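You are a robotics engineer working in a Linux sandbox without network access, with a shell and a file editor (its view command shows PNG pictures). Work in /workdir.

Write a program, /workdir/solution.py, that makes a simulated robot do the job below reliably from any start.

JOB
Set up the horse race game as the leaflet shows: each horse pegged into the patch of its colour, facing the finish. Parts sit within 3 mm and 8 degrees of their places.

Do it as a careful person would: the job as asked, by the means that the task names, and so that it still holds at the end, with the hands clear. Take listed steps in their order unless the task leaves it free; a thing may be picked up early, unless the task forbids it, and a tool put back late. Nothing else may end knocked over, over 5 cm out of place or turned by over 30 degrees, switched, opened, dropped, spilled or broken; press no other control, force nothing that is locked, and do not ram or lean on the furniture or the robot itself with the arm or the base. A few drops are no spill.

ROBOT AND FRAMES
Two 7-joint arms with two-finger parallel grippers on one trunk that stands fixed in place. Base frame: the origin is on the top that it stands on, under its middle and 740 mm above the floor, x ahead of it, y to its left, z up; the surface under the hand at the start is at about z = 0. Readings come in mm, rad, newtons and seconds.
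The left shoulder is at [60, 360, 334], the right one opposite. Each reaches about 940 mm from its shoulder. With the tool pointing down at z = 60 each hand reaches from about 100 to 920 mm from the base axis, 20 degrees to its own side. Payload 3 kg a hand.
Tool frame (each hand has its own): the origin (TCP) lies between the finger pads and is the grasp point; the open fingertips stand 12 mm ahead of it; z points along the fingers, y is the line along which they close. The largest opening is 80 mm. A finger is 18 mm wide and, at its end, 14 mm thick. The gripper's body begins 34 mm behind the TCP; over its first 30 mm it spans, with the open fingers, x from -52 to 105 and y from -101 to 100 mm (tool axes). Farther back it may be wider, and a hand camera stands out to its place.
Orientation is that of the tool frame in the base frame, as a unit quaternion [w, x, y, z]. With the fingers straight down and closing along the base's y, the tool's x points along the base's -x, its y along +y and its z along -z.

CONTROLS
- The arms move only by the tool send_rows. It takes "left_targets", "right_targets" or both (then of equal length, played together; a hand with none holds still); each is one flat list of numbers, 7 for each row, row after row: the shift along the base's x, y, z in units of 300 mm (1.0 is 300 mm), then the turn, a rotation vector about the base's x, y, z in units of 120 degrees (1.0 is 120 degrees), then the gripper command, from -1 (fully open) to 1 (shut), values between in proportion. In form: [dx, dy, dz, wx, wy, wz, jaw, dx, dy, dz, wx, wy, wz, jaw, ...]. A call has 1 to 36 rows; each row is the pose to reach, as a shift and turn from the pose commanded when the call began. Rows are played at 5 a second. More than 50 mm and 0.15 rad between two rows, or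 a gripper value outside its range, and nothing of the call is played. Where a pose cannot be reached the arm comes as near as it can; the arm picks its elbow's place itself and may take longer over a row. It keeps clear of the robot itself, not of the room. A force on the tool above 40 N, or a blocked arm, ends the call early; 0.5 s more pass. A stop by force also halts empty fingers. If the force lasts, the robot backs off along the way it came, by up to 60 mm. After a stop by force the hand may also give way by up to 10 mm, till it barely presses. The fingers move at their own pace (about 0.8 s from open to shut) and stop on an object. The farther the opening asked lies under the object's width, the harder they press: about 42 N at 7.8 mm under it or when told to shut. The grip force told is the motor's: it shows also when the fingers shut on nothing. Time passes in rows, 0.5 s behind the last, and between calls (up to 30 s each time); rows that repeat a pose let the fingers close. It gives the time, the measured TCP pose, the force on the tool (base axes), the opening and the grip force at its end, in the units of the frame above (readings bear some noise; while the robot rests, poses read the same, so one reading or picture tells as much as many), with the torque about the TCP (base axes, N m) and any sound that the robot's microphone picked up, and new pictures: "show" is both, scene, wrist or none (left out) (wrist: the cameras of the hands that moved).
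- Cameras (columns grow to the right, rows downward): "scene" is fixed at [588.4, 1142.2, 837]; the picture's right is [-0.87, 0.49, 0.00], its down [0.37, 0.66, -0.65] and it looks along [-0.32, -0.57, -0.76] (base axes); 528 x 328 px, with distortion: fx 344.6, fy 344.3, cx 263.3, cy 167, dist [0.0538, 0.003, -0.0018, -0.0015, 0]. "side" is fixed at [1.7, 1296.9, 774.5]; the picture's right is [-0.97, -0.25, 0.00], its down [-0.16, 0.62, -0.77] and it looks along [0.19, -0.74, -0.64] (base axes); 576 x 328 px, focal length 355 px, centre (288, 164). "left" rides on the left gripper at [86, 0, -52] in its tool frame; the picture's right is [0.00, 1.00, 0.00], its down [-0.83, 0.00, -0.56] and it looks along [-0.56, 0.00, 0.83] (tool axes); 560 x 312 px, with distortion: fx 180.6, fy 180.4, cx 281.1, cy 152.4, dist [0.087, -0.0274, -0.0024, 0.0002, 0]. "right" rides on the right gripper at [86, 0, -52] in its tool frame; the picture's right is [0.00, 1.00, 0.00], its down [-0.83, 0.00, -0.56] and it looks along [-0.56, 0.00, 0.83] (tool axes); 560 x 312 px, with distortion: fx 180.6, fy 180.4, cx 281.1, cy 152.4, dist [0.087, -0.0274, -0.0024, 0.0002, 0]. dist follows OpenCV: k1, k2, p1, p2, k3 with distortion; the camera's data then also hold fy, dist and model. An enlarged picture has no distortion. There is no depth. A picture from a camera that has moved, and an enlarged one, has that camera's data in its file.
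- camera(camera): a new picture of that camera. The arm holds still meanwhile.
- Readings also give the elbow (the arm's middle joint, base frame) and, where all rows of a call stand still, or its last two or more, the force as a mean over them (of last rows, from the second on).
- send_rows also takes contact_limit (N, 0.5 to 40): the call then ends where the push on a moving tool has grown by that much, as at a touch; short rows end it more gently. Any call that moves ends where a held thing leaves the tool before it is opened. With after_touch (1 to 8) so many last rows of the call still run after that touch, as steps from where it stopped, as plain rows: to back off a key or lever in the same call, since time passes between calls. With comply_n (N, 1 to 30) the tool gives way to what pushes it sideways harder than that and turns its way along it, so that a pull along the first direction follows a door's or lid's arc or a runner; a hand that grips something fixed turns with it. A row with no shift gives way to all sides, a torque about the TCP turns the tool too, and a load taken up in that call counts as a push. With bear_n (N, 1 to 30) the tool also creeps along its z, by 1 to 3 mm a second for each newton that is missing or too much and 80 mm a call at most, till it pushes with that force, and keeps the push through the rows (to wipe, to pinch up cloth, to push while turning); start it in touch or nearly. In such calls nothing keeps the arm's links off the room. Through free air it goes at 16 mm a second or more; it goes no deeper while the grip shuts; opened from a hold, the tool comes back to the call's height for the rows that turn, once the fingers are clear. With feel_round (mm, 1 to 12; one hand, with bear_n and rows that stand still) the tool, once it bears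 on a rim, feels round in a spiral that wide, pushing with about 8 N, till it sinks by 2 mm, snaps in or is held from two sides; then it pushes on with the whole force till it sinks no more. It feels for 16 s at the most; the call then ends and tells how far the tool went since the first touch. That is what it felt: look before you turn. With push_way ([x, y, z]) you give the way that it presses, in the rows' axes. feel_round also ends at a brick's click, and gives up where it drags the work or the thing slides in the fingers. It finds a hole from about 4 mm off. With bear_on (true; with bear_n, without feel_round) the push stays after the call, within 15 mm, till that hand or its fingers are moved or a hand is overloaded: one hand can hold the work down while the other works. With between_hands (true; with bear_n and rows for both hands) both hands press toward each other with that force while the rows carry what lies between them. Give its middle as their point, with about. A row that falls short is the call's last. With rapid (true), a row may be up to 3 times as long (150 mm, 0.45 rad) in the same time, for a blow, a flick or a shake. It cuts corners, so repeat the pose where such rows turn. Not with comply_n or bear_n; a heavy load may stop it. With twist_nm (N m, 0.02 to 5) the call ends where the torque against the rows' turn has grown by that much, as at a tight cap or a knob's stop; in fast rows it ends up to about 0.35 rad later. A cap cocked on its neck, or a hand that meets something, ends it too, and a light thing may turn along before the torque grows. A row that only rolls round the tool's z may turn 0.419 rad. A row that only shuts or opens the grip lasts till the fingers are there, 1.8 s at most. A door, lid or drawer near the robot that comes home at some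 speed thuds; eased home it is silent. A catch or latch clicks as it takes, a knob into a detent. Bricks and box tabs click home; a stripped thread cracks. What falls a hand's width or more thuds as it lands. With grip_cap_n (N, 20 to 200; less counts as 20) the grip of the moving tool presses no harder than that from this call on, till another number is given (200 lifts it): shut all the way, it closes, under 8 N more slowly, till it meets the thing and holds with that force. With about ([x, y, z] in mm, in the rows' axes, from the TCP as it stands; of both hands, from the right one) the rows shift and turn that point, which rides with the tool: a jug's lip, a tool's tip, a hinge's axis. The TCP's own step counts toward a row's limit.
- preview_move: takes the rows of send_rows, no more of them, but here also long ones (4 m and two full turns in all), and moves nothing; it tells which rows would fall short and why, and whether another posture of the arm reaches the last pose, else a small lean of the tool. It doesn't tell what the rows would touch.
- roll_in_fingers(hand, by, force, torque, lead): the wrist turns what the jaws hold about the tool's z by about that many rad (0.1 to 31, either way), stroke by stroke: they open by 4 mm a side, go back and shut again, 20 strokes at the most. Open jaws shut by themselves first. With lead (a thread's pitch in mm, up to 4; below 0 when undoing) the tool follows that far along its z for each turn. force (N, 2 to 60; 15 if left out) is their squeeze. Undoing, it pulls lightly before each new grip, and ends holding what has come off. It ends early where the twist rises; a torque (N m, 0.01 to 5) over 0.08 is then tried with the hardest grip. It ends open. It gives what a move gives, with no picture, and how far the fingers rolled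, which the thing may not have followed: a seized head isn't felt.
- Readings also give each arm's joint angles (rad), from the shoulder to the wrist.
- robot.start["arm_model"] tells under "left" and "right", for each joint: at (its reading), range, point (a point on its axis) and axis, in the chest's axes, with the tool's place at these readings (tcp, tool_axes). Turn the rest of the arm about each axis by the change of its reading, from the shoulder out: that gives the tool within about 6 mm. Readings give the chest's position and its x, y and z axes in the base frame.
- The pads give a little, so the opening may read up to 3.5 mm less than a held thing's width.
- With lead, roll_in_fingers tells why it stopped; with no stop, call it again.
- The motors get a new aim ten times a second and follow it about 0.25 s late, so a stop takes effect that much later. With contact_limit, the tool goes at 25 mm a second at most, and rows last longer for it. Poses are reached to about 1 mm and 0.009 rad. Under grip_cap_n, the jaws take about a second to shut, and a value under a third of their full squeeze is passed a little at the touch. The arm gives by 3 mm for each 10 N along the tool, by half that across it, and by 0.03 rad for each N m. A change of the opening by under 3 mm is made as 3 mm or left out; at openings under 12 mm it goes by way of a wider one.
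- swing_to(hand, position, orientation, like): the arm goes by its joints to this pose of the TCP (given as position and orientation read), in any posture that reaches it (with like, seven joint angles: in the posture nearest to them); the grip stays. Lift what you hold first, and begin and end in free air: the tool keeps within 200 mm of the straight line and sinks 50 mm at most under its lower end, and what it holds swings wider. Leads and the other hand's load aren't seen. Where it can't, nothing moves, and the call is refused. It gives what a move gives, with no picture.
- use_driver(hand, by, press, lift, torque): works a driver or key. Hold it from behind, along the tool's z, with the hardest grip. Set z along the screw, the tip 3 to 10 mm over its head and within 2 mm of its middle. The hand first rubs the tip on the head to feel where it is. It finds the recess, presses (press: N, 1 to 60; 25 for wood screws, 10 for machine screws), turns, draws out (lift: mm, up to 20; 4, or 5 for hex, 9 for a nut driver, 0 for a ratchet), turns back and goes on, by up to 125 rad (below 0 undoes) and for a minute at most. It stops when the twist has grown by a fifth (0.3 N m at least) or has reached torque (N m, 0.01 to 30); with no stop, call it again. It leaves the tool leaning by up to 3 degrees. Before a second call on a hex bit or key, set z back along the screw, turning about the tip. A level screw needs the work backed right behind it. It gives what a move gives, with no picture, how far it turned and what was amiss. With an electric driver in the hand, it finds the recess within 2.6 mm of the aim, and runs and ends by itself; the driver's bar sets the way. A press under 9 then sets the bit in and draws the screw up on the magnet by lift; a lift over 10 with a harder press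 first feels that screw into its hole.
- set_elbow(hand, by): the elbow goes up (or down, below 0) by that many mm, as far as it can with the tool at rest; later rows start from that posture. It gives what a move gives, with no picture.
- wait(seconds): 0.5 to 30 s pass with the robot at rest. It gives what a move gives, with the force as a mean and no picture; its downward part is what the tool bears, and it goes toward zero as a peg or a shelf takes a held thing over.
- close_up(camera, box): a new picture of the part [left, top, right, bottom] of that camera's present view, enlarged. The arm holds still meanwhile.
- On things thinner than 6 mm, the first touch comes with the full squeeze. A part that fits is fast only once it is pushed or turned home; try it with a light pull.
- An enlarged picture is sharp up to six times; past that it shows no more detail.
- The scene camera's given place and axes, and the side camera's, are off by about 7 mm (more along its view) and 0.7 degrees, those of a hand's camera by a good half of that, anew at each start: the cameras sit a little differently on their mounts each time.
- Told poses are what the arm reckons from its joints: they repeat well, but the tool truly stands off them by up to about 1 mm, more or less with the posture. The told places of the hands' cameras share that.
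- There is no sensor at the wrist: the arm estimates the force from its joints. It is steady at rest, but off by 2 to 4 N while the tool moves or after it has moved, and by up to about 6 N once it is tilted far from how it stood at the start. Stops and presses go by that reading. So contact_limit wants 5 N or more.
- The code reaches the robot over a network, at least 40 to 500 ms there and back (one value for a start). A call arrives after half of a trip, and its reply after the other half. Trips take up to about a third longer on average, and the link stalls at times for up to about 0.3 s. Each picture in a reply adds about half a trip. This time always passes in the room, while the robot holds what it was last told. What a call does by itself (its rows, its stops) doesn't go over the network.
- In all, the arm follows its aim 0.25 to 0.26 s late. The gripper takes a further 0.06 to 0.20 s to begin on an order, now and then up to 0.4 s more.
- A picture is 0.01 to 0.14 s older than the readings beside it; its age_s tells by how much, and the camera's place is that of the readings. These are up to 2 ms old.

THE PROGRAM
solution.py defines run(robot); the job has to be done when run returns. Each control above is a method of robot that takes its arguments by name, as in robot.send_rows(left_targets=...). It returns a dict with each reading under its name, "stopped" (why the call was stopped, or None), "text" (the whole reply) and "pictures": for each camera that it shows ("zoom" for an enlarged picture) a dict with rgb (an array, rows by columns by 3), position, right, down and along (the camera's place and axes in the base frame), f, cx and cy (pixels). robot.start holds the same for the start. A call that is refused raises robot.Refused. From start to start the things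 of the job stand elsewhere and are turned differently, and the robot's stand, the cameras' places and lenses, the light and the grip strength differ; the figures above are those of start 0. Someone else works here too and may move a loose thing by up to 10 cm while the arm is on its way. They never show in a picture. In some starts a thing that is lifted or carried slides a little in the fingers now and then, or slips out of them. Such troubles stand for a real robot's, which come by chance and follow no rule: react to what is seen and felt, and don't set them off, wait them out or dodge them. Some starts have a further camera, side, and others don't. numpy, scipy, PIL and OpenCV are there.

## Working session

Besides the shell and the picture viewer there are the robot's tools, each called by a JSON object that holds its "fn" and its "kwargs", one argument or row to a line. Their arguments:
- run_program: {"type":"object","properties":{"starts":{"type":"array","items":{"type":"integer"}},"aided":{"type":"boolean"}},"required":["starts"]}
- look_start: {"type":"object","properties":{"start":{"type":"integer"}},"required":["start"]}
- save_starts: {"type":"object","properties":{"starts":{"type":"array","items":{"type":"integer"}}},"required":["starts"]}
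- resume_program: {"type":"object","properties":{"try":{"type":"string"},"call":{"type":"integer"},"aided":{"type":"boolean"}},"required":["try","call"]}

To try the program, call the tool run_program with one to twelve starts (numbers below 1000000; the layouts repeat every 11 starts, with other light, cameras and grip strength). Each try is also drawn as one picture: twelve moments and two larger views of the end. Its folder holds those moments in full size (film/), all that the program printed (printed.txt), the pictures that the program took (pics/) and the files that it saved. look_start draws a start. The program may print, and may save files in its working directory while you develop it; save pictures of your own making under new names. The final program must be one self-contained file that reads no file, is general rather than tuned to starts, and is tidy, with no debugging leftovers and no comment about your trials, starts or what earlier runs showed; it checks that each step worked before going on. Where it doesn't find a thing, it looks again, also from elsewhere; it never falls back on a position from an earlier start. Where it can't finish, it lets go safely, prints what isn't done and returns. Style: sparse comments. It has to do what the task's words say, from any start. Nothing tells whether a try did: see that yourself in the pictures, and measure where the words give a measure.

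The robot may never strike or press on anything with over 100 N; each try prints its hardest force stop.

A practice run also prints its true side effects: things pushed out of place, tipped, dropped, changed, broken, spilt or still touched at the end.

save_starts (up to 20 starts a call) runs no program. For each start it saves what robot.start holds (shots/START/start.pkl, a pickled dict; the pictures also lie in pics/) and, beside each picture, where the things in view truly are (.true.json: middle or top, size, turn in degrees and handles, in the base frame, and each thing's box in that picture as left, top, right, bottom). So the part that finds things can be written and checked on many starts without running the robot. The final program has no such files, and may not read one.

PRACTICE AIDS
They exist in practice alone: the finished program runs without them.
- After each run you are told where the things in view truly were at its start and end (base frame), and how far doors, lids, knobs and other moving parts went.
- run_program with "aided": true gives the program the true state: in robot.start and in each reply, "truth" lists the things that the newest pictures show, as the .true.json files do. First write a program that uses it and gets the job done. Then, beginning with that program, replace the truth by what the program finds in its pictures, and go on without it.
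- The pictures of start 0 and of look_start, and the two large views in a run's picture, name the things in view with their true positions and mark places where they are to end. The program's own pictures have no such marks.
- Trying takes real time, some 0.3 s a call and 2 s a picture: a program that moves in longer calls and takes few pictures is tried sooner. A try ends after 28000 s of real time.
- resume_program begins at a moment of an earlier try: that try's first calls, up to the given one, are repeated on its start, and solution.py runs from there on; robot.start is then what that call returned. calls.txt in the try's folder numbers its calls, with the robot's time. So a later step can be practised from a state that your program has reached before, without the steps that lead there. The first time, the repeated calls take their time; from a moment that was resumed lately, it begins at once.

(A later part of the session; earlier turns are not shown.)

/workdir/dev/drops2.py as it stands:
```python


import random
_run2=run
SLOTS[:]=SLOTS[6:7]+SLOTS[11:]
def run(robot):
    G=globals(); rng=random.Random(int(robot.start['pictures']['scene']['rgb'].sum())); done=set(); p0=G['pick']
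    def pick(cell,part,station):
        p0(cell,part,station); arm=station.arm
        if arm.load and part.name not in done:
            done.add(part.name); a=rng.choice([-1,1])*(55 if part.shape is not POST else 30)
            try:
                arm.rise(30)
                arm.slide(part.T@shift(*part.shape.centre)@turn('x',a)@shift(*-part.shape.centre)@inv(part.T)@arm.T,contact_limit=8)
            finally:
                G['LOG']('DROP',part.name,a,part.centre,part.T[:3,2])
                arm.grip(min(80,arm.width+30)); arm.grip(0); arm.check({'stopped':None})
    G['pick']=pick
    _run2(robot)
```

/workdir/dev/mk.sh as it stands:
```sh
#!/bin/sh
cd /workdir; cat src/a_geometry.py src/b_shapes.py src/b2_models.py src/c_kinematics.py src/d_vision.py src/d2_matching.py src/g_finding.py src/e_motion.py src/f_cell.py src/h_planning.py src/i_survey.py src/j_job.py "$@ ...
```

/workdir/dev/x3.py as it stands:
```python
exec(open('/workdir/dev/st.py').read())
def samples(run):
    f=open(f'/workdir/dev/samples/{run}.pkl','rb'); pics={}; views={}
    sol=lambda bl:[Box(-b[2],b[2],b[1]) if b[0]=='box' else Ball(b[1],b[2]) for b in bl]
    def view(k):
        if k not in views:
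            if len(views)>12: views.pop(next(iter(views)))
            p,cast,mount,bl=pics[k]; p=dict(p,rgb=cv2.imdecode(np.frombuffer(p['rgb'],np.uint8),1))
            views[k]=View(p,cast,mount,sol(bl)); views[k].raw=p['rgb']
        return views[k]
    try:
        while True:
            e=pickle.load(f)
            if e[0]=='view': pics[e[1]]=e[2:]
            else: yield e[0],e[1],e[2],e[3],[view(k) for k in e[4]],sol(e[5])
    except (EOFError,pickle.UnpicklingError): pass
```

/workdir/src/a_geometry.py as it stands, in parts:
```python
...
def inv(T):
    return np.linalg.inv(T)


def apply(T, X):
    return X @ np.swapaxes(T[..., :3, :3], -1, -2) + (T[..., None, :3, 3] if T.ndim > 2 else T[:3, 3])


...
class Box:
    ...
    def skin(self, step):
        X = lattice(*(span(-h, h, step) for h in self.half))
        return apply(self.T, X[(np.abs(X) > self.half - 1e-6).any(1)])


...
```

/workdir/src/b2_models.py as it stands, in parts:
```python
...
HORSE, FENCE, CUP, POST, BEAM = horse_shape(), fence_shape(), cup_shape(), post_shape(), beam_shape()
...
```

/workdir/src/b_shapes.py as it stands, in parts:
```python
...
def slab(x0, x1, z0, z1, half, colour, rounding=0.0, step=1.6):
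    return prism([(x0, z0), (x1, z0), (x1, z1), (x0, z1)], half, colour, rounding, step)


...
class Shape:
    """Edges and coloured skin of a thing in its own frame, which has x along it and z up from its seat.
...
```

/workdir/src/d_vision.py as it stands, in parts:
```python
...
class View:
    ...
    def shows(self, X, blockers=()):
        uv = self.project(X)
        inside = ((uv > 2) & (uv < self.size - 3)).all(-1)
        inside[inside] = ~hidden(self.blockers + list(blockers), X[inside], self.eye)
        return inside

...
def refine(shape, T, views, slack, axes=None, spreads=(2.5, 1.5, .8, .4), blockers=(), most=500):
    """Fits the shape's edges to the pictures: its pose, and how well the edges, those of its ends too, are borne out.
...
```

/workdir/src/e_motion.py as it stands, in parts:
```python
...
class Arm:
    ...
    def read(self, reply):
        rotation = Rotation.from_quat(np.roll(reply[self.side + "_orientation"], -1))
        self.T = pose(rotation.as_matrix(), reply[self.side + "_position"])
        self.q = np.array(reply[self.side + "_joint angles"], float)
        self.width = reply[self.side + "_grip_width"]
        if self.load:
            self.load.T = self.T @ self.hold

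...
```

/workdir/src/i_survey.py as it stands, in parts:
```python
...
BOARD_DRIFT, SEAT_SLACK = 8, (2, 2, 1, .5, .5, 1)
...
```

```bash
cd /workdir; cat > /tmp/t.py <<'E'
exec(open('/workdir/dev/x3.py').read())
OLD=Shape([slab(-134, 134, 0, 26, 8, "own", 1.2, 2)], [(0, 0, 180), (90, 0, 180)], convex=True, turns=2)
for run in sys.argv[1:]:
  for ctx,n,name,T,views,bl in samples(run):
    if name!='beam' or ctx not in('seat','stock','inspect'): continue
    shares=[v.shows(apply(T,BEAM.skin[::20]),bl).mean() for v in views]; views=[v for v,s in zip(views,shares) if s>max(.15,.7*max(shares))]
    if not views: continue
    o=[]
    for sh in(OLD,BEAM):
        P,s=refine(sh,T,views,SEAT_SLACK,T,blockers=bl); o.append(f'{s:.2f} {(inv(T)@P)[:3,3]}')
    print(run,n,ctx,len(views),*o)
E
python /tmp/t.py $(ls dev/samples | sed 's/.pkl//'); sh dev/mk.sh dev/wrap.py dev/drops2.py
```

```text
042_start1000 85 stock 4 0.45 [-0.8 -0.   1.7] 0.49 [-1.1 -0.   1.7]
042_start1000 346 stock 1 0.62 [-0.7 -3.3 -0.1] 0.75 [-1.5 -3.3 -0.2]
042_start1000 412 stock 1 0.67 [-2.6 -3.2 -0.9] 0.69 [-2.8 -3.3 -1. ]
042_start1000 438 inspect 1 0.79 [-0.5 -0.1 -0.3] 0.79 [-0.5 -0.1 -0.3]
042_start1000 455 seat 1 0.74 [-0.7 -0.5 -0.5] 0.74 [-0.7 -0.5 -0.5]
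042_start1000 460 seat 1 0.78 [ 0.   0.  -1.2] 0.72 [ 0.2 -0.2 -0.6]
042_start1001 68 stock 2 0.59 [ 1.8 -2.5 -2.7] 0.55 [ 1.9 -2.3 -2.5]
042_start1001 114 stock 3 0.55 [ 0.2 -1.8 -1.7] 0.53 [ 0.1 -1.7 -1.7]
042_start1001 357 stock 1 0.73 [ 2.9 -1.3 -0.1] 0.65 [ 2.5 -1.4 -0.6]
042_start1001 415 stock 2 0.48 [ 0.6 -1.6 -0.6] 0.48 [ 0.4 -1.5 -0.6]
042_start1001 529 stock 3 0.54 [-0.8 -0.4 -0.9] 0.50 [-0.6 -0.4 -1. ]
042_start1001 555 inspect 1 0.88 [-0.1  0.1 -0.9] 0.88 [-0.1  0.1 -0.9]
042_start1001 569 seat 1 0.77 [ 0.7  0.6 -1.9] 0.77 [ 0.7  0.6 -1.9]
042_start1001 574 seat 1 0.60 [ 1.1  2.3 -2.5] 0.57 [ 0.7  1.5 -1.5]
042_start992 73 stock 2 0.77 [-0.5 -1.  -0.7] 0.70 [-0.1 -0.6 -0.4]
042_start992 414 stock 2 0.69 [-0.6 -0.1 -1.4] 0.66 [-0.7 -0.1 -1.4]
042_start992 497 inspect 1 0.87 [-0.   0.1 -0.6] 0.87 [-0.   0.1 -0.6]
042_start992 511 seat 1 0.82 [ 0.2  0.1 -1.3] 0.82 [ 0.2  0.1 -1.3]
042_start992 516 seat 1 0.76 [ 0.5  0.6 -0.8] 0.72 [ 0.7  0.4 -0.2]
042_start993 72 stock 2 0.65 [-0.2 -0.4  0.3] 0.62 [ 0.3 -0.6 -0. ]
042_start993 111 stock 3 0.54 [ 0.  -0.5 -0.2] 0.53 [ 0.6 -0.6 -0.3]
042_start993 428 inspect 1 0.84 [ 0.  -0.1 -0.1] 0.84 [ 0.  -0.1 -0.1]
042_start993 442 seat 1 0.82 [ 0.9 -0.7 -1.4] 0.82 [ 0.9 -0.7 -1.4]
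042_start993 447 seat 1 0.72 [ 0.6 -0.3 -0.6] 0.71 [ 0.4 -0.3 -0.5]
042_start994 70 stock 2 0.38 [-0.3 -0.8  0.3] 0.33 [-1.3  1.   1.7]
042_start994 115 stock 3 0.41 [-0.7  0.2  0.5] 0.42 [-1.4  0.5  0.4]
042_start994 423 inspect 1 0.91 [-0.  -0.  -0.7] 0.91 [-0.  -0.  -0.7]
042_start994 437 seat 1 0.87 [ 0.2 -0.1 -1.3] 0.87 [ 0.2 -0.1 -1.3]
042_start994 442 seat 1 0.80 [-0.1  0.3 -1.2] 0.74 [-0.   0.3 -1. ]
042_start995 72 stock 2 0.62 [-0.9 -0.5 -2.2] 0.58 [-0.2 -0.5 -2.3]
042_start995 120 stock 3 0.48 [-0.6  1.1 -0.5] 0.46 [-0.5  0.8 -0.6]
042_start995 432 inspect 1 0.88 [-0.   0.  -0.4] 0.88 [-0.   0.  -0.4]
042_start995 446 seat 1 0.86 [-0.5 -0.2 -1.5] 0.86 [-0.5 -0.2 -1.5]
042_start995 451 seat 1 0.78 [-0.3 -1.2 -1.4] 0.73 [-0.1 -0.9 -0.6]
042_start996 63 stock 1 0.54 [ 2.1 -1.4 -0.9] 0.56 [ 2.6 -1.1 -0.7]
042_start996 91 stock 2 0.49 [ 2.5 -1.  -0.1] 0.53 [ 2.2 -0.7 -0.1]
042_start996 421 stock 3 0.38 [ 1.2 -0.9  0.1] 0.39 [ 1.8 -0.9  0.1]
042_start997 71 stock 1 0.66 [-0.4 -1.6 -2.2] 0.65 [-0.2 -1.3 -1.7]
042_start997 365 stock 3 0.56 [ 1.8 -1.2 -0.9] 0.52 [ 1.2 -1.1 -0.9]
042_start997 458 stock 2 0.54 [-0.1 -1.4 -2.9] 0.51 [ 0.7 -1.3 -2.9]
042_start997 480 inspect 1 0.81 [ 0.1 -0.  -1. ] 0.81 [ 0.1 -0.  -1. ]
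042_start997 494 seat 1 0.68 [ 2.5  0.3 -1.8] 0.68 [ 2.5  0.3 -1.8]
042_start997 499 seat 1 0.53 [-0.2  2.7 -1.6] 0.51 [-0.3  1.8 -0.3]
042_start998 69 stock 1 0.78 [-0.   0.7 -1.1] 0.76 [ 0.   0.7 -1.1]
042_start998 359 inspect 1 0.88 [ 0.1 -0.  -0.3] 0.88 [ 0.1 -0.  -0.3]
042_start998 373 seat 1 0.82 [ 0.9 -0.8 -1.5] 0.82 [ 0.9 -0.8 -1.5]
042_start998 378 seat 1 0.64 [-0.7  0.9 -2.1] 0.64 [-0.2  0.4 -1.3]
```

{"fn": "run_program", "kwargs": {
  "starts": [1,4,5,7,8,9],
  "aided": true
}}

```text
start 1: the program ran to its end; ended at 697 s after 333 calls; force stops 0; side effects: none; picture: runs/044_start1/film.png
truly, at the start (base frame, mm): race track board middle [361.0, 276.0, 11.0], turned -90.0 degrees; red horse middle [353.0, 211.0, 28.0], turned 156.0 degrees; blue horse middle [307.0, 754.0, 25.0], turned -60.0 degrees; yellow horse middle [467.0, 573.0, 25.0], turned 84.0 degrees; purple horse middle [162.0, 492.0, 25.0], turned -148.0 degrees; orange horse middle [464.0, 664.0, 25.0], turned 68.0 degrees; black horse middle [393.0, 682.0, 25.0], turned 173.0 degrees; white fence middle [216.0, -4.0, 30.0], turned -92.0 degrees; white fence middle [261.0, -5.0, 30.0], turned -92.0 degrees; white fence middle [123.0, -16.0, 20.0], turned 61.0 degrees; white fence middle [351.0, -9.0, 30.0], turned -92.0 degrees; striped post middle [408.0, 37.0, 58.0], turned -92.0 degrees; striped post middle [406.0, -11.0, 58.0], turned -92.0 degrees; little gold cup middle [547.0, 22.0, 25.0], turned 60.0 degrees; finish beam middle [347.0, -110.0, 13.0], turned -87.0 degrees; race game leaflet middle [620.0, 269.0, 133.0], turned -89.0 degrees
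truly, at the end (base frame, mm): race track board middle [361.0, 276.0, 11.0], turned -90.0 degrees; red horse middle [353.0, 211.0, 28.0], turned 156.0 degrees; blue horse middle [307.0, 754.0, 25.0], turned -60.0 degrees; yellow horse middle [467.0, 573.0, 25.0], turned 84.0 degrees; purple horse middle [162.0, 492.0, 25.0], turned -148.0 degrees; orange horse middle [464.0, 664.0, 25.0], turned 68.0 degrees; black horse middle [393.0, 682.0, 25.0], turned 173.0 degrees; white fence middle [216.0, -4.0, 30.0], turned -92.0 degrees; white fence middle [482.0, 381.0, 32.0], turned 90.0 degrees; white fence middle [123.0, -16.0, 20.0], turned 61.0 degrees; white fence middle [355.0, -43.0, 25.0], turned -46.0 degrees; striped post middle [239.0, 160.0, 60.0], turned 84.0 degrees; striped post middle [483.0, 161.0, 60.0], turned 133.0 degrees; little gold cup middle [547.0, 22.0, 25.0], turned 60.0 degrees; finish beam middle [362.0, 161.0, 110.0], turned -90.0 degrees
Setback: the fence slipped out
Setback: the post slipped out
Setback: the beam slipped out
Setback: the beam was missed
Setback: the beam was missed
The game is set up.

start 4: the program ran to its end; ended at 545 s after 326 calls; force stops 0; side effects: none; picture: runs/044_start4/film.png
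truly, at the start (base frame, mm): race track board middle [310.0, 385.0, 11.0], turned -91.0 degrees; red horse middle [527.0, 663.0, 25.0], turned -47.0 degrees; blue horse middle [157.0, 776.0, 25.0], turned -36.0 degrees; yellow horse middle [250.0, 637.0, 35.0], turned -90.0 degrees; purple horse middle [484.0, 814.0, 25.0], turned -153.0 degrees; orange horse middle [59.0, 637.0, 25.0], turned -143.0 degrees; black horse middle [377.0, 809.0, 25.0], turned 11.0 degrees; white fence middle [225.0, 102.0, 30.0], turned -90.0 degrees; white fence middle [270.0, 102.0, 30.0], turned -90.0 degrees; white fence middle [315.0, 102.0, 30.0], turned -90.0 degrees; white fence middle [549.0, 97.0, 20.0], turned 47.0 degrees; striped post middle [415.0, 150.0, 58.0], turned -90.0 degrees; striped post middle [415.0, 102.0, 58.0], turned -90.0 degrees; little gold cup middle [129.0, 180.0, 25.0], turned 147.0 degrees; finish beam middle [274.0, -6.0, 13.0], turned -89.0 degrees; vanilla ring donut middle [399.0, -86.0, 18.0], turned -82.0 degrees
truly, at the end (base frame, mm): race track board middle [310.0, 385.0, 11.0], turned -91.0 degrees; red horse middle [527.0, 663.0, 25.0], turned -47.0 degrees; blue horse middle [157.0, 776.0, 25.0], turned -36.0 degrees; yellow horse middle [250.0, 637.0, 35.0], turned -90.0 degrees; purple horse middle [484.0, 814.0, 25.0], turned -153.0 degrees; orange horse middle [59.0, 637.0, 25.0], turned -143.0 degrees; black horse middle [377.0, 809.0, 25.0], turned 11.0 degrees; white fence middle [225.0, 102.0, 30.0], turned -90.0 degrees; white fence middle [270.0, 102.0, 30.0], turned -90.0 degrees; white fence middle [434.0, 486.0, 32.0], turned 89.0 degrees; white fence middle [549.0, 97.0, 20.0], turned 47.0 degrees; striped post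 middle [429.0, 266.0, 60.0], turned 14.0 degrees; striped post middle [186.0, 271.0, 60.0], turned -2.0 degrees; little gold cup middle [129.0, 180.0, 25.0], turned 147.0 degrees; finish beam middle [308.0, 269.0, 110.0], turned -91.0 degrees
Setback: the fence slipped out
Setback: the fence slipped out
Setback: the post slipped out
Setback: the beam slipped out
The game is set up.

start 5: the program ran to its end; ended at 939 s after 440 calls; force stops 0; side effects: none; picture: runs/044_start5/film.png
truly, at the start (base frame, mm): race track board middle [343.0, 383.0, 11.0], turned -89.0 degrees; red horse middle [83.0, 662.0, 25.0], turned -25.0 degrees; blue horse middle [512.0, 700.0, 25.0], turned 83.0 degrees; yellow horse middle [460.0, 629.0, 25.0], turned 163.0 degrees; purple horse middle [182.0, 675.0, 6.0], turned 164.0 degrees; orange horse middle [63.0, 496.0, 25.0], turned -127.0 degrees; black horse middle [353.0, 827.0, 25.0], turned -46.0 degrees; white fence middle [216.0, 72.0, 30.0], turned 125.0 degrees; white fence middle [270.0, 102.0, 30.0], turned -90.0 degrees; white fence middle [328.0, 179.0, 20.0], turned -179.0 degrees; white fence middle [360.0, 102.0, 30.0], turned -90.0 degrees; striped post middle [415.0, 150.0, 58.0], turned -90.0 degrees; striped post middle [415.0, 102.0, 58.0], turned -90.0 degrees; little gold cup middle [519.0, 115.0, 25.0], turned -154.0 degrees; finish beam middle [271.0, -6.0, 13.0], turned -89.0 degrees; horse block middle [325.0, 680.0, 10.0], turned -90.0 degrees
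truly, at the end (base frame, mm): race track board middle [343.0, 383.0, 11.0], turned -89.0 degrees; red horse middle [83.0, 662.0, 25.0], turned -25.0 degrees; blue horse middle [512.0, 700.0, 25.0], turned 83.0 degrees; yellow horse middle [460.0, 629.0, 25.0], turned 163.0 degrees; purple horse middle [182.0, 675.0, 6.0], turned 164.0 degrees; orange horse middle [63.0, 496.0, 25.0], turned -127.0 degrees; black horse middle [353.0, 827.0, 25.0], turned -46.0 degrees; white fence middle [216.0, 72.0, 30.0], turned 125.0 degrees; white fence middle [270.0, 102.0, 30.0], turned -90.0 degrees; white fence middle [463.0, 490.0, 32.0], turned -89.0 degrees; white fence middle [532.0, 60.0, 20.0], turned -156.0 degrees; striped post middle [224.0, 264.0, 60.0], turned 106.0 degrees; striped post middle [468.0, 269.0, 60.0], turned -177.0 degrees; little gold cup middle [519.0, 115.0, 25.0], turned -154.0 degrees; finish beam middle [345.0, 267.0, 110.0], turned -89.0 degrees
Setback: the fence slipped out
Setback: the post slipped out
Setback: the beam slipped out
Setback: the posts are not up
Setback: the posts are not up
Setback: the posts are not up
Setback: the beam was missed
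The game is set up.

start 7: the program ran to its end; ended at 1850 s after 620 calls; force stops 0; side effects: none; picture: runs/044_start7/film.png
truly, at the start (base frame, mm): race track board middle [335.0, 380.0, 11.0], turned -90.0 degrees; red horse middle [480.0, 681.0, 25.0], turned -138.0 degrees; blue horse middle [124.0, 643.0, 25.0], turned 101.0 degrees; yellow horse middle [471.0, 625.0, 25.0], turned -10.0 degrees; purple horse middle [135.0, 491.0, 25.0], turned -30.0 degrees; orange horse middle [400.0, 637.0, 35.0], turned -90.0 degrees; black horse middle [178.0, 647.0, 6.0], turned 148.0 degrees; white fence middle [240.0, 117.0, 30.0], turned -96.0 degrees; white fence middle [285.0, 112.0, 30.0], turned -96.0 degrees; white fence middle [111.0, 142.0, 20.0], turned 42.0 degrees; white fence middle [375.0, 103.0, 30.0], turned -96.0 degrees; striped post middle [434.0, 146.0, 58.0], turned -96.0 degrees; striped post middle [430.0, 98.0, 58.0], turned -96.0 degrees; little gold cup middle [516.0, 105.0, 25.0], turned 85.0 degrees; finish beam middle [335.0, -4.0, 13.0], turned -90.0 degrees; race game leaflet middle [607.0, 381.0, 133.0], turned -94.0 degrees
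truly, at the end (base frame, mm): race track board middle [335.0, 380.0, 11.0], turned -90.0 degrees; red horse middle [480.0, 681.0, 25.0], turned -138.0 degrees; blue horse middle [124.0, 643.0, 25.0], turned 101.0 degrees; yellow horse middle [471.0, 625.0, 25.0], turned -10.0 degrees; purple horse middle [135.0, 491.0, 25.0], turned -30.0 degrees; orange horse middle [400.0, 637.0, 35.0], turned -90.0 degrees; black horse middle [178.0, 647.0, 6.0], turned 148.0 degrees; white fence middle [240.0, 117.0, 30.0], turned -96.0 degrees; white fence middle [457.0, 484.0, 32.0], turned 90.0 degrees; white fence middle [556.0, -40.0, 20.0], turned -10.0 degrees; white fence middle [371.0, 91.0, 25.0], turned -78.0 degrees; striped post middle [137.0, 231.0, 8.0], turned 107.0 degrees; striped post middle [457.0, 264.0, 60.0], turned -170.0 degrees; little gold cup middle [516.0, 105.0, 25.0], turned 86.0 degrees; finish beam middle [335.0, -4.0, 13.0], turned -90.0 degrees
Setback: the fence slipped out
Setback: the post slipped out
Setback: the post slipped out
Setback: the post is not down
Setback: there is no way to bring the post to its place
Setback: there is no way to bring the post to its place
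Setback: the posts are not up
Setback: the posts are not up
Setback: the posts are not up
Setback: there is no way to bring the post to its place
Setback: there is no way to bring the post to its place
Setback: there is no way to bring the post to its place
Setback: the posts are not up
Setback: the posts are not up
Setback: the posts are not up
Setback: there is no way to bring the post to its place
Setback: there is no way to bring the post to its place
Setback: there is no way to bring the post to its place
Setback: the posts are not up
Setback: the posts are not up
Setback: the posts are not up
Setback: there is no way to bring the post to its place
Setback: there is no way to bring the post to its place
Setback: there is no way to bring the post to its place
Setback: the posts are not up
Setback: the posts are not up
Setback: the posts are not up
Setback: there is no way to bring the post to its place
Setback: there is no way to bring the post to its place
Setback: there is no way to bring the post to its place
Setback: the posts are not up
Setback: the posts are not up
Setback: the posts are not up
Setback: there is no way to bring the post to its place
Setback: there is no way to bring the post to its place
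Setback: there is no way to bring the post to its place
Setback: the posts are not up
Setback: the posts are not up
Setback: the posts are not up
Not set up: post, beam

start 8: the program ran to its end; ended at 1229 s after 591 calls; force stops 1, the hardest at 40 N; side effects: none; picture: runs/044_start8/film.png
truly, at the start (base frame, mm): race track board middle [341.0, -512.0, 11.0], turned -92.0 degrees; red horse middle [325.0, -263.0, 35.0], turned -90.0 degrees; blue horse middle [475.0, -77.0, 25.0], turned -66.0 degrees; yellow horse middle [137.0, -238.0, 25.0], turned 24.0 degrees; purple horse middle [138.0, -473.0, 25.0], turned -153.0 degrees; orange horse middle [206.0, -82.0, 25.0], turned -10.0 degrees; black horse middle [544.0, -174.0, 25.0], turned -173.0 degrees; white fence middle [225.0, -798.0, 30.0], turned -90.0 degrees; white fence middle [270.0, -798.0, 30.0], turned -90.0 degrees; white fence middle [116.0, -595.0, 20.0], turned -84.0 degrees; white fence middle [130.0, -774.0, 20.0], turned 31.0 degrees; striped post middle [415.0, -750.0, 58.0], turned -90.0 degrees; striped post middle [415.0, -798.0, 58.0], turned -90.0 degrees; little gold cup middle [469.0, -748.0, 25.0], turned -119.0 degrees; finish beam middle [375.0, -908.0, 13.0], turned -89.0 degrees; fence block middle [325.0, -798.0, 10.0], turned -90.0 degrees
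truly, at the end (base frame, mm): race track board middle [341.0, -512.0, 11.0], turned -92.0 degrees; red horse middle [325.0, -263.0, 35.0], turned -90.0 degrees; blue horse middle [475.0, -77.0, 25.0], turned -66.0 degrees; yellow horse middle [137.0, -238.0, 25.0], turned 24.0 degrees; purple horse middle [138.0, -473.0, 25.0], turned -153.0 degrees; orange horse middle [206.0, -82.0, 25.0], turned -10.0 degrees; black horse middle [544.0, -174.0, 25.0], turned -173.0 degrees; white fence middle [225.0, -799.0, 30.0], turned -90.0 degrees; white fence middle [466.0, -412.0, 32.0], turned -92.0 degrees; white fence middle [117.0, -608.0, 5.0], turned -119.0 degrees; white fence middle [386.0, -100.0, 20.0], turned 171.0 degrees; striped post middle [460.0, -631.0, 60.0], turned -115.0 degrees; striped post middle [216.0, -624.0, 60.0], turned 40.0 degrees; little gold cup middle [474.0, -757.0, 11.0], turned 16.0 degrees; finish beam middle [337.0, -628.0, 110.0], turned 88.0 degrees
Setback: the fence slipped out
Setback: the post slipped out
Setback: the cup slipped out
Setback: the left arm has no way there
Setback: the beam slipped out
The game is set up.

start 9: the program ran to its end; ended at 702 s after 368 calls; force stops 0; side effects: none; picture: runs/044_start9/film.png
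truly, at the start (base frame, mm): race track board middle [339.0, 478.0, 11.0], turned -93.0 degrees; red horse middle [150.0, 493.0, 25.0], turned 53.0 degrees; blue horse middle [301.0, 939.0, 25.0], turned -119.0 degrees; yellow horse middle [130.0, 828.0, 25.0], turned -157.0 degrees; purple horse middle [93.0, 645.0, 25.0], turned -3.0 degrees; orange horse middle [466.0, 715.0, 25.0], turned 111.0 degrees; black horse middle [554.0, 812.0, 25.0], turned 54.0 degrees; white fence middle [225.0, 202.0, 30.0], turned -90.0 degrees; white fence middle [270.0, 202.0, 30.0], turned -90.0 degrees; white fence middle [566.0, 179.0, 20.0], turned -141.0 degrees; white fence middle [360.0, 202.0, 30.0], turned -90.0 degrees; striped post middle [415.0, 250.0, 58.0], turned -90.0 degrees; striped post middle [415.0, 202.0, 58.0], turned -90.0 degrees; little gold cup middle [119.0, 229.0, 25.0], turned 120.0 degrees; finish beam middle [389.0, 87.0, 13.0], turned -88.0 degrees; vanilla ring donut middle [399.0, 14.0, 18.0], turned -82.0 degrees
truly, at the end (base frame, mm): race track board middle [339.0, 478.0, 11.0], turned -93.0 degrees; red horse middle [150.0, 493.0, 25.0], turned 53.0 degrees; blue horse middle [301.0, 939.0, 25.0], turned -119.0 degrees; yellow horse middle [130.0, 828.0, 25.0], turned -157.0 degrees; purple horse middle [93.0, 645.0, 25.0], turned -3.0 degrees; orange horse middle [466.0, 715.0, 25.0], turned 111.0 degrees; black horse middle [554.0, 812.0, 25.0], turned 54.0 degrees; white fence middle [225.0, 202.0, 30.0], turned -90.0 degrees; white fence middle [465.0, 577.0, 32.0], turned 87.0 degrees; white fence middle [585.0, 167.0, 5.0], turned -133.0 degrees; white fence middle [412.0, 227.0, 25.0], turned -10.0 degrees; striped post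 middle [212.0, 368.0, 60.0], turned -95.0 degrees; striped post middle [455.0, 357.0, 60.0], turned -138.0 degrees; little gold cup middle [119.0, 229.0, 25.0], turned 120.0 degrees; finish beam middle [334.0, 363.0, 110.0], turned 87.0 degrees
Setback: the fence slipped out
Setback: the post slipped out
Setback: the beam slipped out
Setback: the beam was missed
The game is set up.
```

```bash
cd /workdir; awk '/DROP post/{f=1} f' runs/044_start7/log.txt | grep -v "search\|tumbled\|tour\|REFUSED\|stock;" | cut -c1-215 | head -75
```

```text
 127  267.2   84 DROP post 30 [434.1 145.4 148.8] [ 0.4 -0.3  0.9]
 129  270.3   84 HALT in pick the post slipped out
 129  270.3   84 HUNT post
 139  278.2   86     seat post False False 0.16 0.19 | true [  36.3 -150.9  -52. ] yaw 178.0 tilt 92
 139  278.2   86     seat post False False 0.04 0.08 | true [ 214.3 -163.5   -2. ] yaw -96.0 tilt 0
 139  278.2   87  found post [496.5 112.1   8. ] tilt 92 0 | true [-1.5 -0.1 -0. ] yaw 178.0 tilt 92
 139  278.2  101  plan post [496.5 112.1   8. ] NO WAY
 139  278.2  106  plan post [429.5  97.1  58. ] 0.2 [r c0.1 tilt0 roll0 at[-0.  0. 57.] w14+14] [r c0.1 tilt0 roll0 at[-0.  0. 57.] w14+7]
 139  278.2  106   pick
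 143  309.4  107     fit inspect post 0.53 [-0.4  0.6 -0.3 -0.1  0.1  0. ] yaw -0.0 tilt 0.1 | true [-0.1  0.3  0.3] yaw -96.0 tilt 0
 143  309.4  107     fit inspect post 0.08 [-5.8  1.3 -0.1  0.   0.   0. ] yaw -0.0 tilt 0.0 | true [  0.1 -47.9  -1.9] yaw -96.0 tilt 0
 145  315.3  107    closed True 14.1 14
 147  316.9  107     gauge 0.65 0.66 0.66 0.66 0.66 0.66 0.66 0.66 n8 0.66  [-0.4 -0.1  0.5] [-0.2  0.1 -0. ] tilt 0.1 | true [1.8 1.6 1.1] yaw -95.0 tilt 0
 147  316.9  107  plan post [428.2  96.4 116.9] 0.1 [r c0.1 tilt0 roll-0 at[-0.  0. 58.] w15+7]
 147  316.9  107   place
 150  320.7  107     gauge 0.64 0.65 0.65 0.65 0.44 0.65 0.65 0.65 n8 0.65  [-0.6 -0.3  0.6] [-0.1  0.1 -0. ] tilt 0.2 | true [ 0.8 -1.3  1.6] yaw -170.0 tilt 0
 150  320.7  107     fit aim board 0.55 [-1.3  2.  -0.2 -0.   0.  -0.2] yaw -89.8 tilt 0.0 | true [ 0.3 -0.1  0.2] yaw -90.0 tilt 0
 152  325.2  107     gauge 0.60 0.62 0.62 0.62 0.62 0.61 0.62 0.61 n8 0.62  [-0.1 -0.4  0.5] [0.1 0.3 0. ] tilt 0.4 | true [ 0.7 -1.   1.7] yaw -170.0 tilt 0
 152  325.2  108     fit aim board 0.54 [-0.2 -0.2 -0.2 -0.   0.  -0. ] yaw -89.8 tilt 0.0 | true [0.4 0.  0.2] yaw -90.0 tilt 0
 154  328.5  108     gauge 0.65 0.45 0.49 0.61 0.53 0.47 0.44 n7 0.65  [-0.8 -0.4  0.4] [ 0.1 -0.2 -0. ] tilt 0.4 | true [ 1.2 -1.4  1.3] yaw -170.0 tilt 0
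 154  328.5  108    INSERT True -0.8 [ 0.3  0.9 -0.8]
 157  332.8  108     seat post True True 0.56 0.43 | true [ 0.1 -0.3  0. ] yaw -170.0 tilt 0
 157  332.8  108 ===  post [ 116. -122.    0.]
 157  332.8  128  plan post [496.5 112.1   8. ] NO WAY
 157  332.8  128 MAKE ROOM post [496.5 112.1   8. ]
 157  332.8  132   hindrance []
 157  332.8  142 SHOVE post [496.5 112.1   8. ] left tilt 15 [487.3 174.8  26.9] [  6.6 -29.3   0. ]
 166  381.7  143     fit inspect post 0.69 [-0.4 -1.5 -0.1  0.1  0.  -0.3] yaw 5.6 tilt 91.7 | true [-1.   1.4  0.1] yaw 178.0 tilt 92
 171  392.9  143   shoved to [502.5  83.3   8. ] | true [-13.5  10.7  -0. ] yaw 168.0 tilt 92
 171  392.9  143 HUNT post
 181  401.0  144     seat post False False 0.00 0.00 | true [244.1   0.4   0. ] yaw -170.0 tilt 0
 181  401.0  145  found post [489.   92.5   8. ] tilt 92 0 | true [-0.   1.5 -0. ] yaw 168.0 tilt 92
 181  401.0  154  plan post [489.   92.5   8. ] 9.5 [l c0.8 tilt2 roll-0 at[-8.  0. 67.] w14+14] <meet [390. 303. 278.] w14> [r c1.1 tilt45 roll0 at[-0.  0. 32.] w14+7]
 181  401.0  154   pick
 185  418.1  154     fit inspect post 0.70 [-0.5 -0.  -0.2  0.1 -0.  -0. ] yaw -1.7 tilt 91.7 | true [0.5 1.6 0.2] yaw 168.0 tilt 92
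 187  423.9  154    closed True 12.7 14
 189  425.5  154     gauge 0.69 0.70 0.70 0.70 0.70 0.70 0.70 0.70 n8 0.70  [-0.2 -0.2 -1. ] [-0.   0.3  0. ] tilt 92.0 | true [-0.1 -0.5 -0.1] yaw 169.0 tilt 92
 189  425.5  162  plan post [488.1  93.5  68.1] 7.4 <meet [390. 303. 278.] w14> [r c1.1 tilt45 roll0 at[-0.  0. 32.] w14+7]
 189  425.5  162   hand_over
 199  453.5  164     gauge 0.65 0.67 0.56 0.67 0.67 0.66 0.67 0.66 n8 0.67  [-0.2 -0.4 -1. ] [ 0.   0.2 -0.1] tilt 17.0 | true [ 0.5  0.5 -0.1] yaw -100.0 tilt 17
 200  453.5  164     fit hand_over post 0.60 [-0.3  0.  -0.3 -0.2 -0.  -0. ] yaw -90.0 tilt 16.8 | true [0.7 0.5 0.1] yaw -100.0 tilt 17
 202  460.2  164    closed True 13.5 14
 206  468.3  164     gauge 0.69 0.57 0.70 0.70 0.70 0.56 0.57 0.56 n8 0.70  [ 0.6 -0.5  0.7] [ 0.4 -0.4  0.4] tilt 16.4 | true [0.1 0.7 0.6] yaw -100.0 tilt 17
 206  468.3  164  plan post [388.9 304.3 247.4] 1.1 [r c1.1 tilt45 roll1 at[ 1.  0. 32.] w14+7]
 206  468.3  164   place
 210  478.4  164    rows r 21 [293.1 262.6 115.7] F [ 0.9 -0.8  0.2] w 0.0  the held thing left the tool; the commanded pose 
 210  478.4  164 HALT in place the post slipped out
 210  478.4  164 HUNT post
 218  487.1  166     seat post False False 0.12 0.13 | true [ 37.1 -29.6 -30. ] yaw 45.0 tilt 92
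 218  487.1  183  found post [249.1 234.4  30. ] tilt 92 0 | true [ 0.9 -0.4 -0. ] yaw 45.0 tilt 92
 218  487.1  194  plan post [249.1 234.4  30. ] 9.6 [r c0.3 tilt2 roll-0 at[ 8.  0. 18.] w14+14] <meet [402. 291. 181.] w14> [l c2.5 tilt45 roll0 at[-0.  0. 57.] w14+7]
 218  487.1  194   pick
 222  521.8  194     fit inspect post 0.54 [ 0.3  0.3  0.  -0.  -0.  -0.2] yaw 26.9 tilt 91.6 | true [ 0.6 -0.6 -0.1] yaw 45.0 tilt 92
 224  527.8  194    closed True 12.7 14
 226  529.4  194     gauge 0.63 0.64 0.65 0.64 0.65 0.64 0.65 0.64 n8 0.65  [ 0.  -0.3 -0. ] [-0.   0.2 -0. ] tilt 91.1 | true [-0.7 -0.3  0.8] yaw 41.0 tilt 92
 226  529.4  203  plan post [249.7 234.3  90.2] 7.6 <meet [402. 291. 181.] w14> [l c2.5 tilt45 roll0 at[-0.  0. 57.] w14+7]
 226  529.4  203   hand_over
 234  550.9  203     gauge 0.64 0.64 0.64 0.64 0.64 0.64 0.64 0.64 n8 0.64  [ 0.1 -0.5 -0.4] [ 0.  -0.   0.1] tilt 53.4 | true [-0.7  0.8  1.2] yaw 92.0 tilt 54
 235  550.9  203     fit hand_over post 0.72 [ 0.  -0.4  1.4 -0.2 -0.1 -0.1] yaw -94.3 tilt 53.6 | true [-0.7  1.1 -0.3] yaw 92.0 tilt 54
 237  557.4  203    closed True 13.9 14
 243  572.2  204     gauge 0.69 0.63 0.68 0.68 0.68 0.64 0.64 0.67 n8 0.69  [0.2 0.1 0.7] [-0.2 -0.1 -0.2] tilt 53.3 | true [-0.2 -0.2  0.2] yaw 93.0 tilt 53
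 243  572.2  204  plan post [388.2 308.2 188.8] 2.5 [l c2.5 tilt45 roll-0 at[-0.  1. 57.] w15+7]
 243  572.2  204   place
 254  592.1  205     gauge 0.70 0.70 0.70 0.70 0.59 0.62 0.63 0.68 n8 0.70  [0.3 0.2 0.8] [-0.3  0.  -0.3] tilt 0.1 | true [ 0.1  0.6 -0. ] yaw 52.0 tilt 0
 254  592.1  205     fit aim board 0.70 [-0.3 -0.5  0.2 -0.  -0.  -0.1] yaw -89.9 tilt 0.0 | true [ 0.7  0.5 -0.2] yaw -90.0 tilt 0
 256  596.2  206     gauge 0.68 0.67 0.68 0.68 0.58 0.64 0.65 0.70 n8 0.70  [0.4 0.2 0.7] [-0.3  0.  -0.3] tilt 0.1 | true [ 0.6 -0.3  0.1] yaw 52.0 tilt 0
 256  596.2  206     fit aim board 0.68 [ 0.1 -0.2  0.2  0.  -0.  -0. ] yaw -89.9 tilt 0.0 | true [ 0.6  0.6 -0.2] yaw -90.0 tilt 0
 257  599.5  206    rows l 7 [213.6 264.4  79.3] F [ 1.1 -0.2 -0.5] w 13.9  the force on the tool changed by as much as was a
 258  599.5  206     gauge 0.71 0.79 0.71 0.65 0.64 0.41 0.40 n7 0.79 SLID [-6.2 -0.2 -7.8] [-0.1 -8.8 -0.1] tilt 8.9 | true [-4.5  1.1 -1. ] yaw 52.0 tilt 0
 258  599.5  206    INSERT False 0.5 [0.2 0.2 0.4]
 259  602.0  206  plan post [217.2 262.7 121.1] 3.5 [l c3.5 tilt54 roll-0 at[ 0. -1. 57.] w15+7]
 259  602.0  206   place
 262  604.0  206     gauge 0.79 0.80 0.63 0.32 0.63 0.66 0.62 0.30 n8 0.80  [ 0.3 -0.  -0.1] [-0.   0.1 -0. ] tilt 0.1 | true [-3.3  3.  -1.3] yaw 37.0 tilt 9
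 262  604.0  206     fit aim board 0.76 [ 0.1  0.4  0.3  0.  -0.   0.1] yaw -89.8 tilt 0.0 | true [ 0.5  0.2 -0.3] yaw -90.0 tilt 0
 264  608.2  206     gauge 0.79 0.79 0.76 0.32 0.58 0.77 0.79 0.55 n8 0.79  [ 0.4 -0.1 -0.1] [-0.   0.1 -0. ] tilt 0.1 | true [-4.3  2.4 -0. ] yaw 38.0 tilt 9
```

```bash
cd /workdir; grep -B7 "beam was missed" runs/044_start[159]/log.txt | grep -v "search\|tumbled\|tour\|REFUSED\|stock;" | cut -c15-215 | head -40; grep -B6 -A2 "STOPPED\|force on the tool rose\|above 40\|over 40" runs/044_start8/log.txt | cut -c1-250 | head -30
```

```text
1/log.txt- 222  465.6  217     seat post True True 0.57 0.46 | true [-0.4 -0.6  0.1] yaw 84.0 tilt 0
1/log.txt- 222  465.6  217  found post [483.4 161.   59.9] tilt 0 0 | true [-0.4 -1.   0.1] yaw 133.0 tilt 0
1/log.txt- 222  465.6  219  plan beam [ 330.9 -124.5    8. ] 7.3 [l c0.3 tilt0 roll-0 at[-0. -8. 13.] w26+14] <meet [467. 246. 188.] w16> [r c0.2 tilt15 roll0 at[-55.   0.  14.] w16+7]
1/log.txt- 222  465.6  219   pick
1/log.txt- 229  482.7  219     fit inspect beam 0.82 [ 0.5  0.7 -0.7  0.  -0.1 -0. ] yaw 1.2 tilt 90.0 | true [-0.4 -0.2  0.7] yaw 91.0 tilt 90
1/log.txt- 230  486.6  219    rows l 4 [ 330.4 -123.9   21.4] F [-1.3  0.2  2.2] w 40.0  the force on the tool changed by as much as was a
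1/log.txt: 232  489.1  219 HALT in pick the beam was missed

1/log.txt- 260  541.1  260     seat post True True 0.55 0.39 | true [-0.4 -0.6  0.1] yaw 84.0 tilt 0
1/log.txt- 260  541.1  260  found post [239.4 160.6  59.9] tilt 0 0 | true [-0.4 -0.6  0.1] yaw 84.0 tilt 0
1/log.txt- 260  541.1  261  plan beam [ 332.  -124.6    8. ] 7.4 [r c0.3 tilt0 roll0 at[-0. -8. 13.] w26+14] <meet [353. 225. 187.] w16> [l c0.2 tilt15 roll0 at[-75.   0.  14.] w16+7]
1/log.txt- 260  541.1  261   pick
1/log.txt- 267  559.5  262     fit inspect beam 0.87 [-1.9  0.2 -0.9 -0.  -0.1 -0.2] yaw 1.0 tilt 90.0 | true [0.9 0.5 0.9] yaw 91.0 tilt 90
1/log.txt- 268  563.4  262    rows r 4 [ 330.9 -124.1   21.5] F [ 2.4 -0.3  1.3] w 40.0  the force on the tool changed by as much as was a
1/log.txt: 270  566.6  262 HALT in pick the beam was missed

5/log.txt- 361  783.5  292    INSERT True -0.4 [-0.2  0.3 -0.4]
5/log.txt- 364  787.3  292     seat post True True 0.71 0.53 | true [ 0.2 -0.2  0.1] yaw 106.0 tilt 0
5/log.txt- 364  787.3  292 ===  beam [116.   0.  75.]
5/log.txt- 364  787.3  294  plan beam [279.4 -13.6   8. ] 7.5 [r c0.3 tilt0 roll-0 at[30.  8. 13.] w26+14] <meet [259. 316. 193.] w16> [l c0.1 tilt0 roll0 at[-55.   0.  14.] w16+7]
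5/log.txt- 364  787.3  294   pick
5/log.txt- 368  794.3  294     fit inspect beam 0.89 [-3.5 -1.8 -0.9 -0.  -0.   0.1] yaw 2.6 tilt 90.0 | true [1.1 0.4 0.9] yaw 93.0 tilt 90
5/log.txt- 369  798.6  294    rows r 4 [306.2 -14.3  21.3] F [0.5 0.3 1.3] w 40.0  the force on the tool changed by as much as was a
5/log.txt: 371  801.3  294 HALT in pick the beam was missed

9/log.txt- 301  549.9  175  found beam [399.7  83.6   8. ] tilt 90 0 | true [0.3 0.4 0. ] yaw 95.0 tilt 90
9/log.txt- 301  549.9  177  plan beam [399.7  83.6   8. ] 7.3 [r c0.3 tilt0 roll-0 at[ 0.  8. 13.] w26+14] <meet [415. 370. 188.] w16> [l c0.2 tilt15 roll0 at[-55.   0.  14.] w16+7]
9/log.txt- 301  549.9  177   pick
9/log.txt- 309  571.7  178     fit inspect beam 0.83 [-1.   1.2 -1.1 -0.  -0.1  0.1] yaw 5.2 tilt 90.0 | true [ 1.2 -0.8  1.1] yaw 95.0 tilt 90
9/log.txt- 310  575.6  178    rows r 4 [399.3  84.4  21.7] F [0.3 0.5 1.4] w 39.5  the force on the tool changed by as much as was a
9/log.txt: 312  578.0  178 HALT in pick the beam was missed
```

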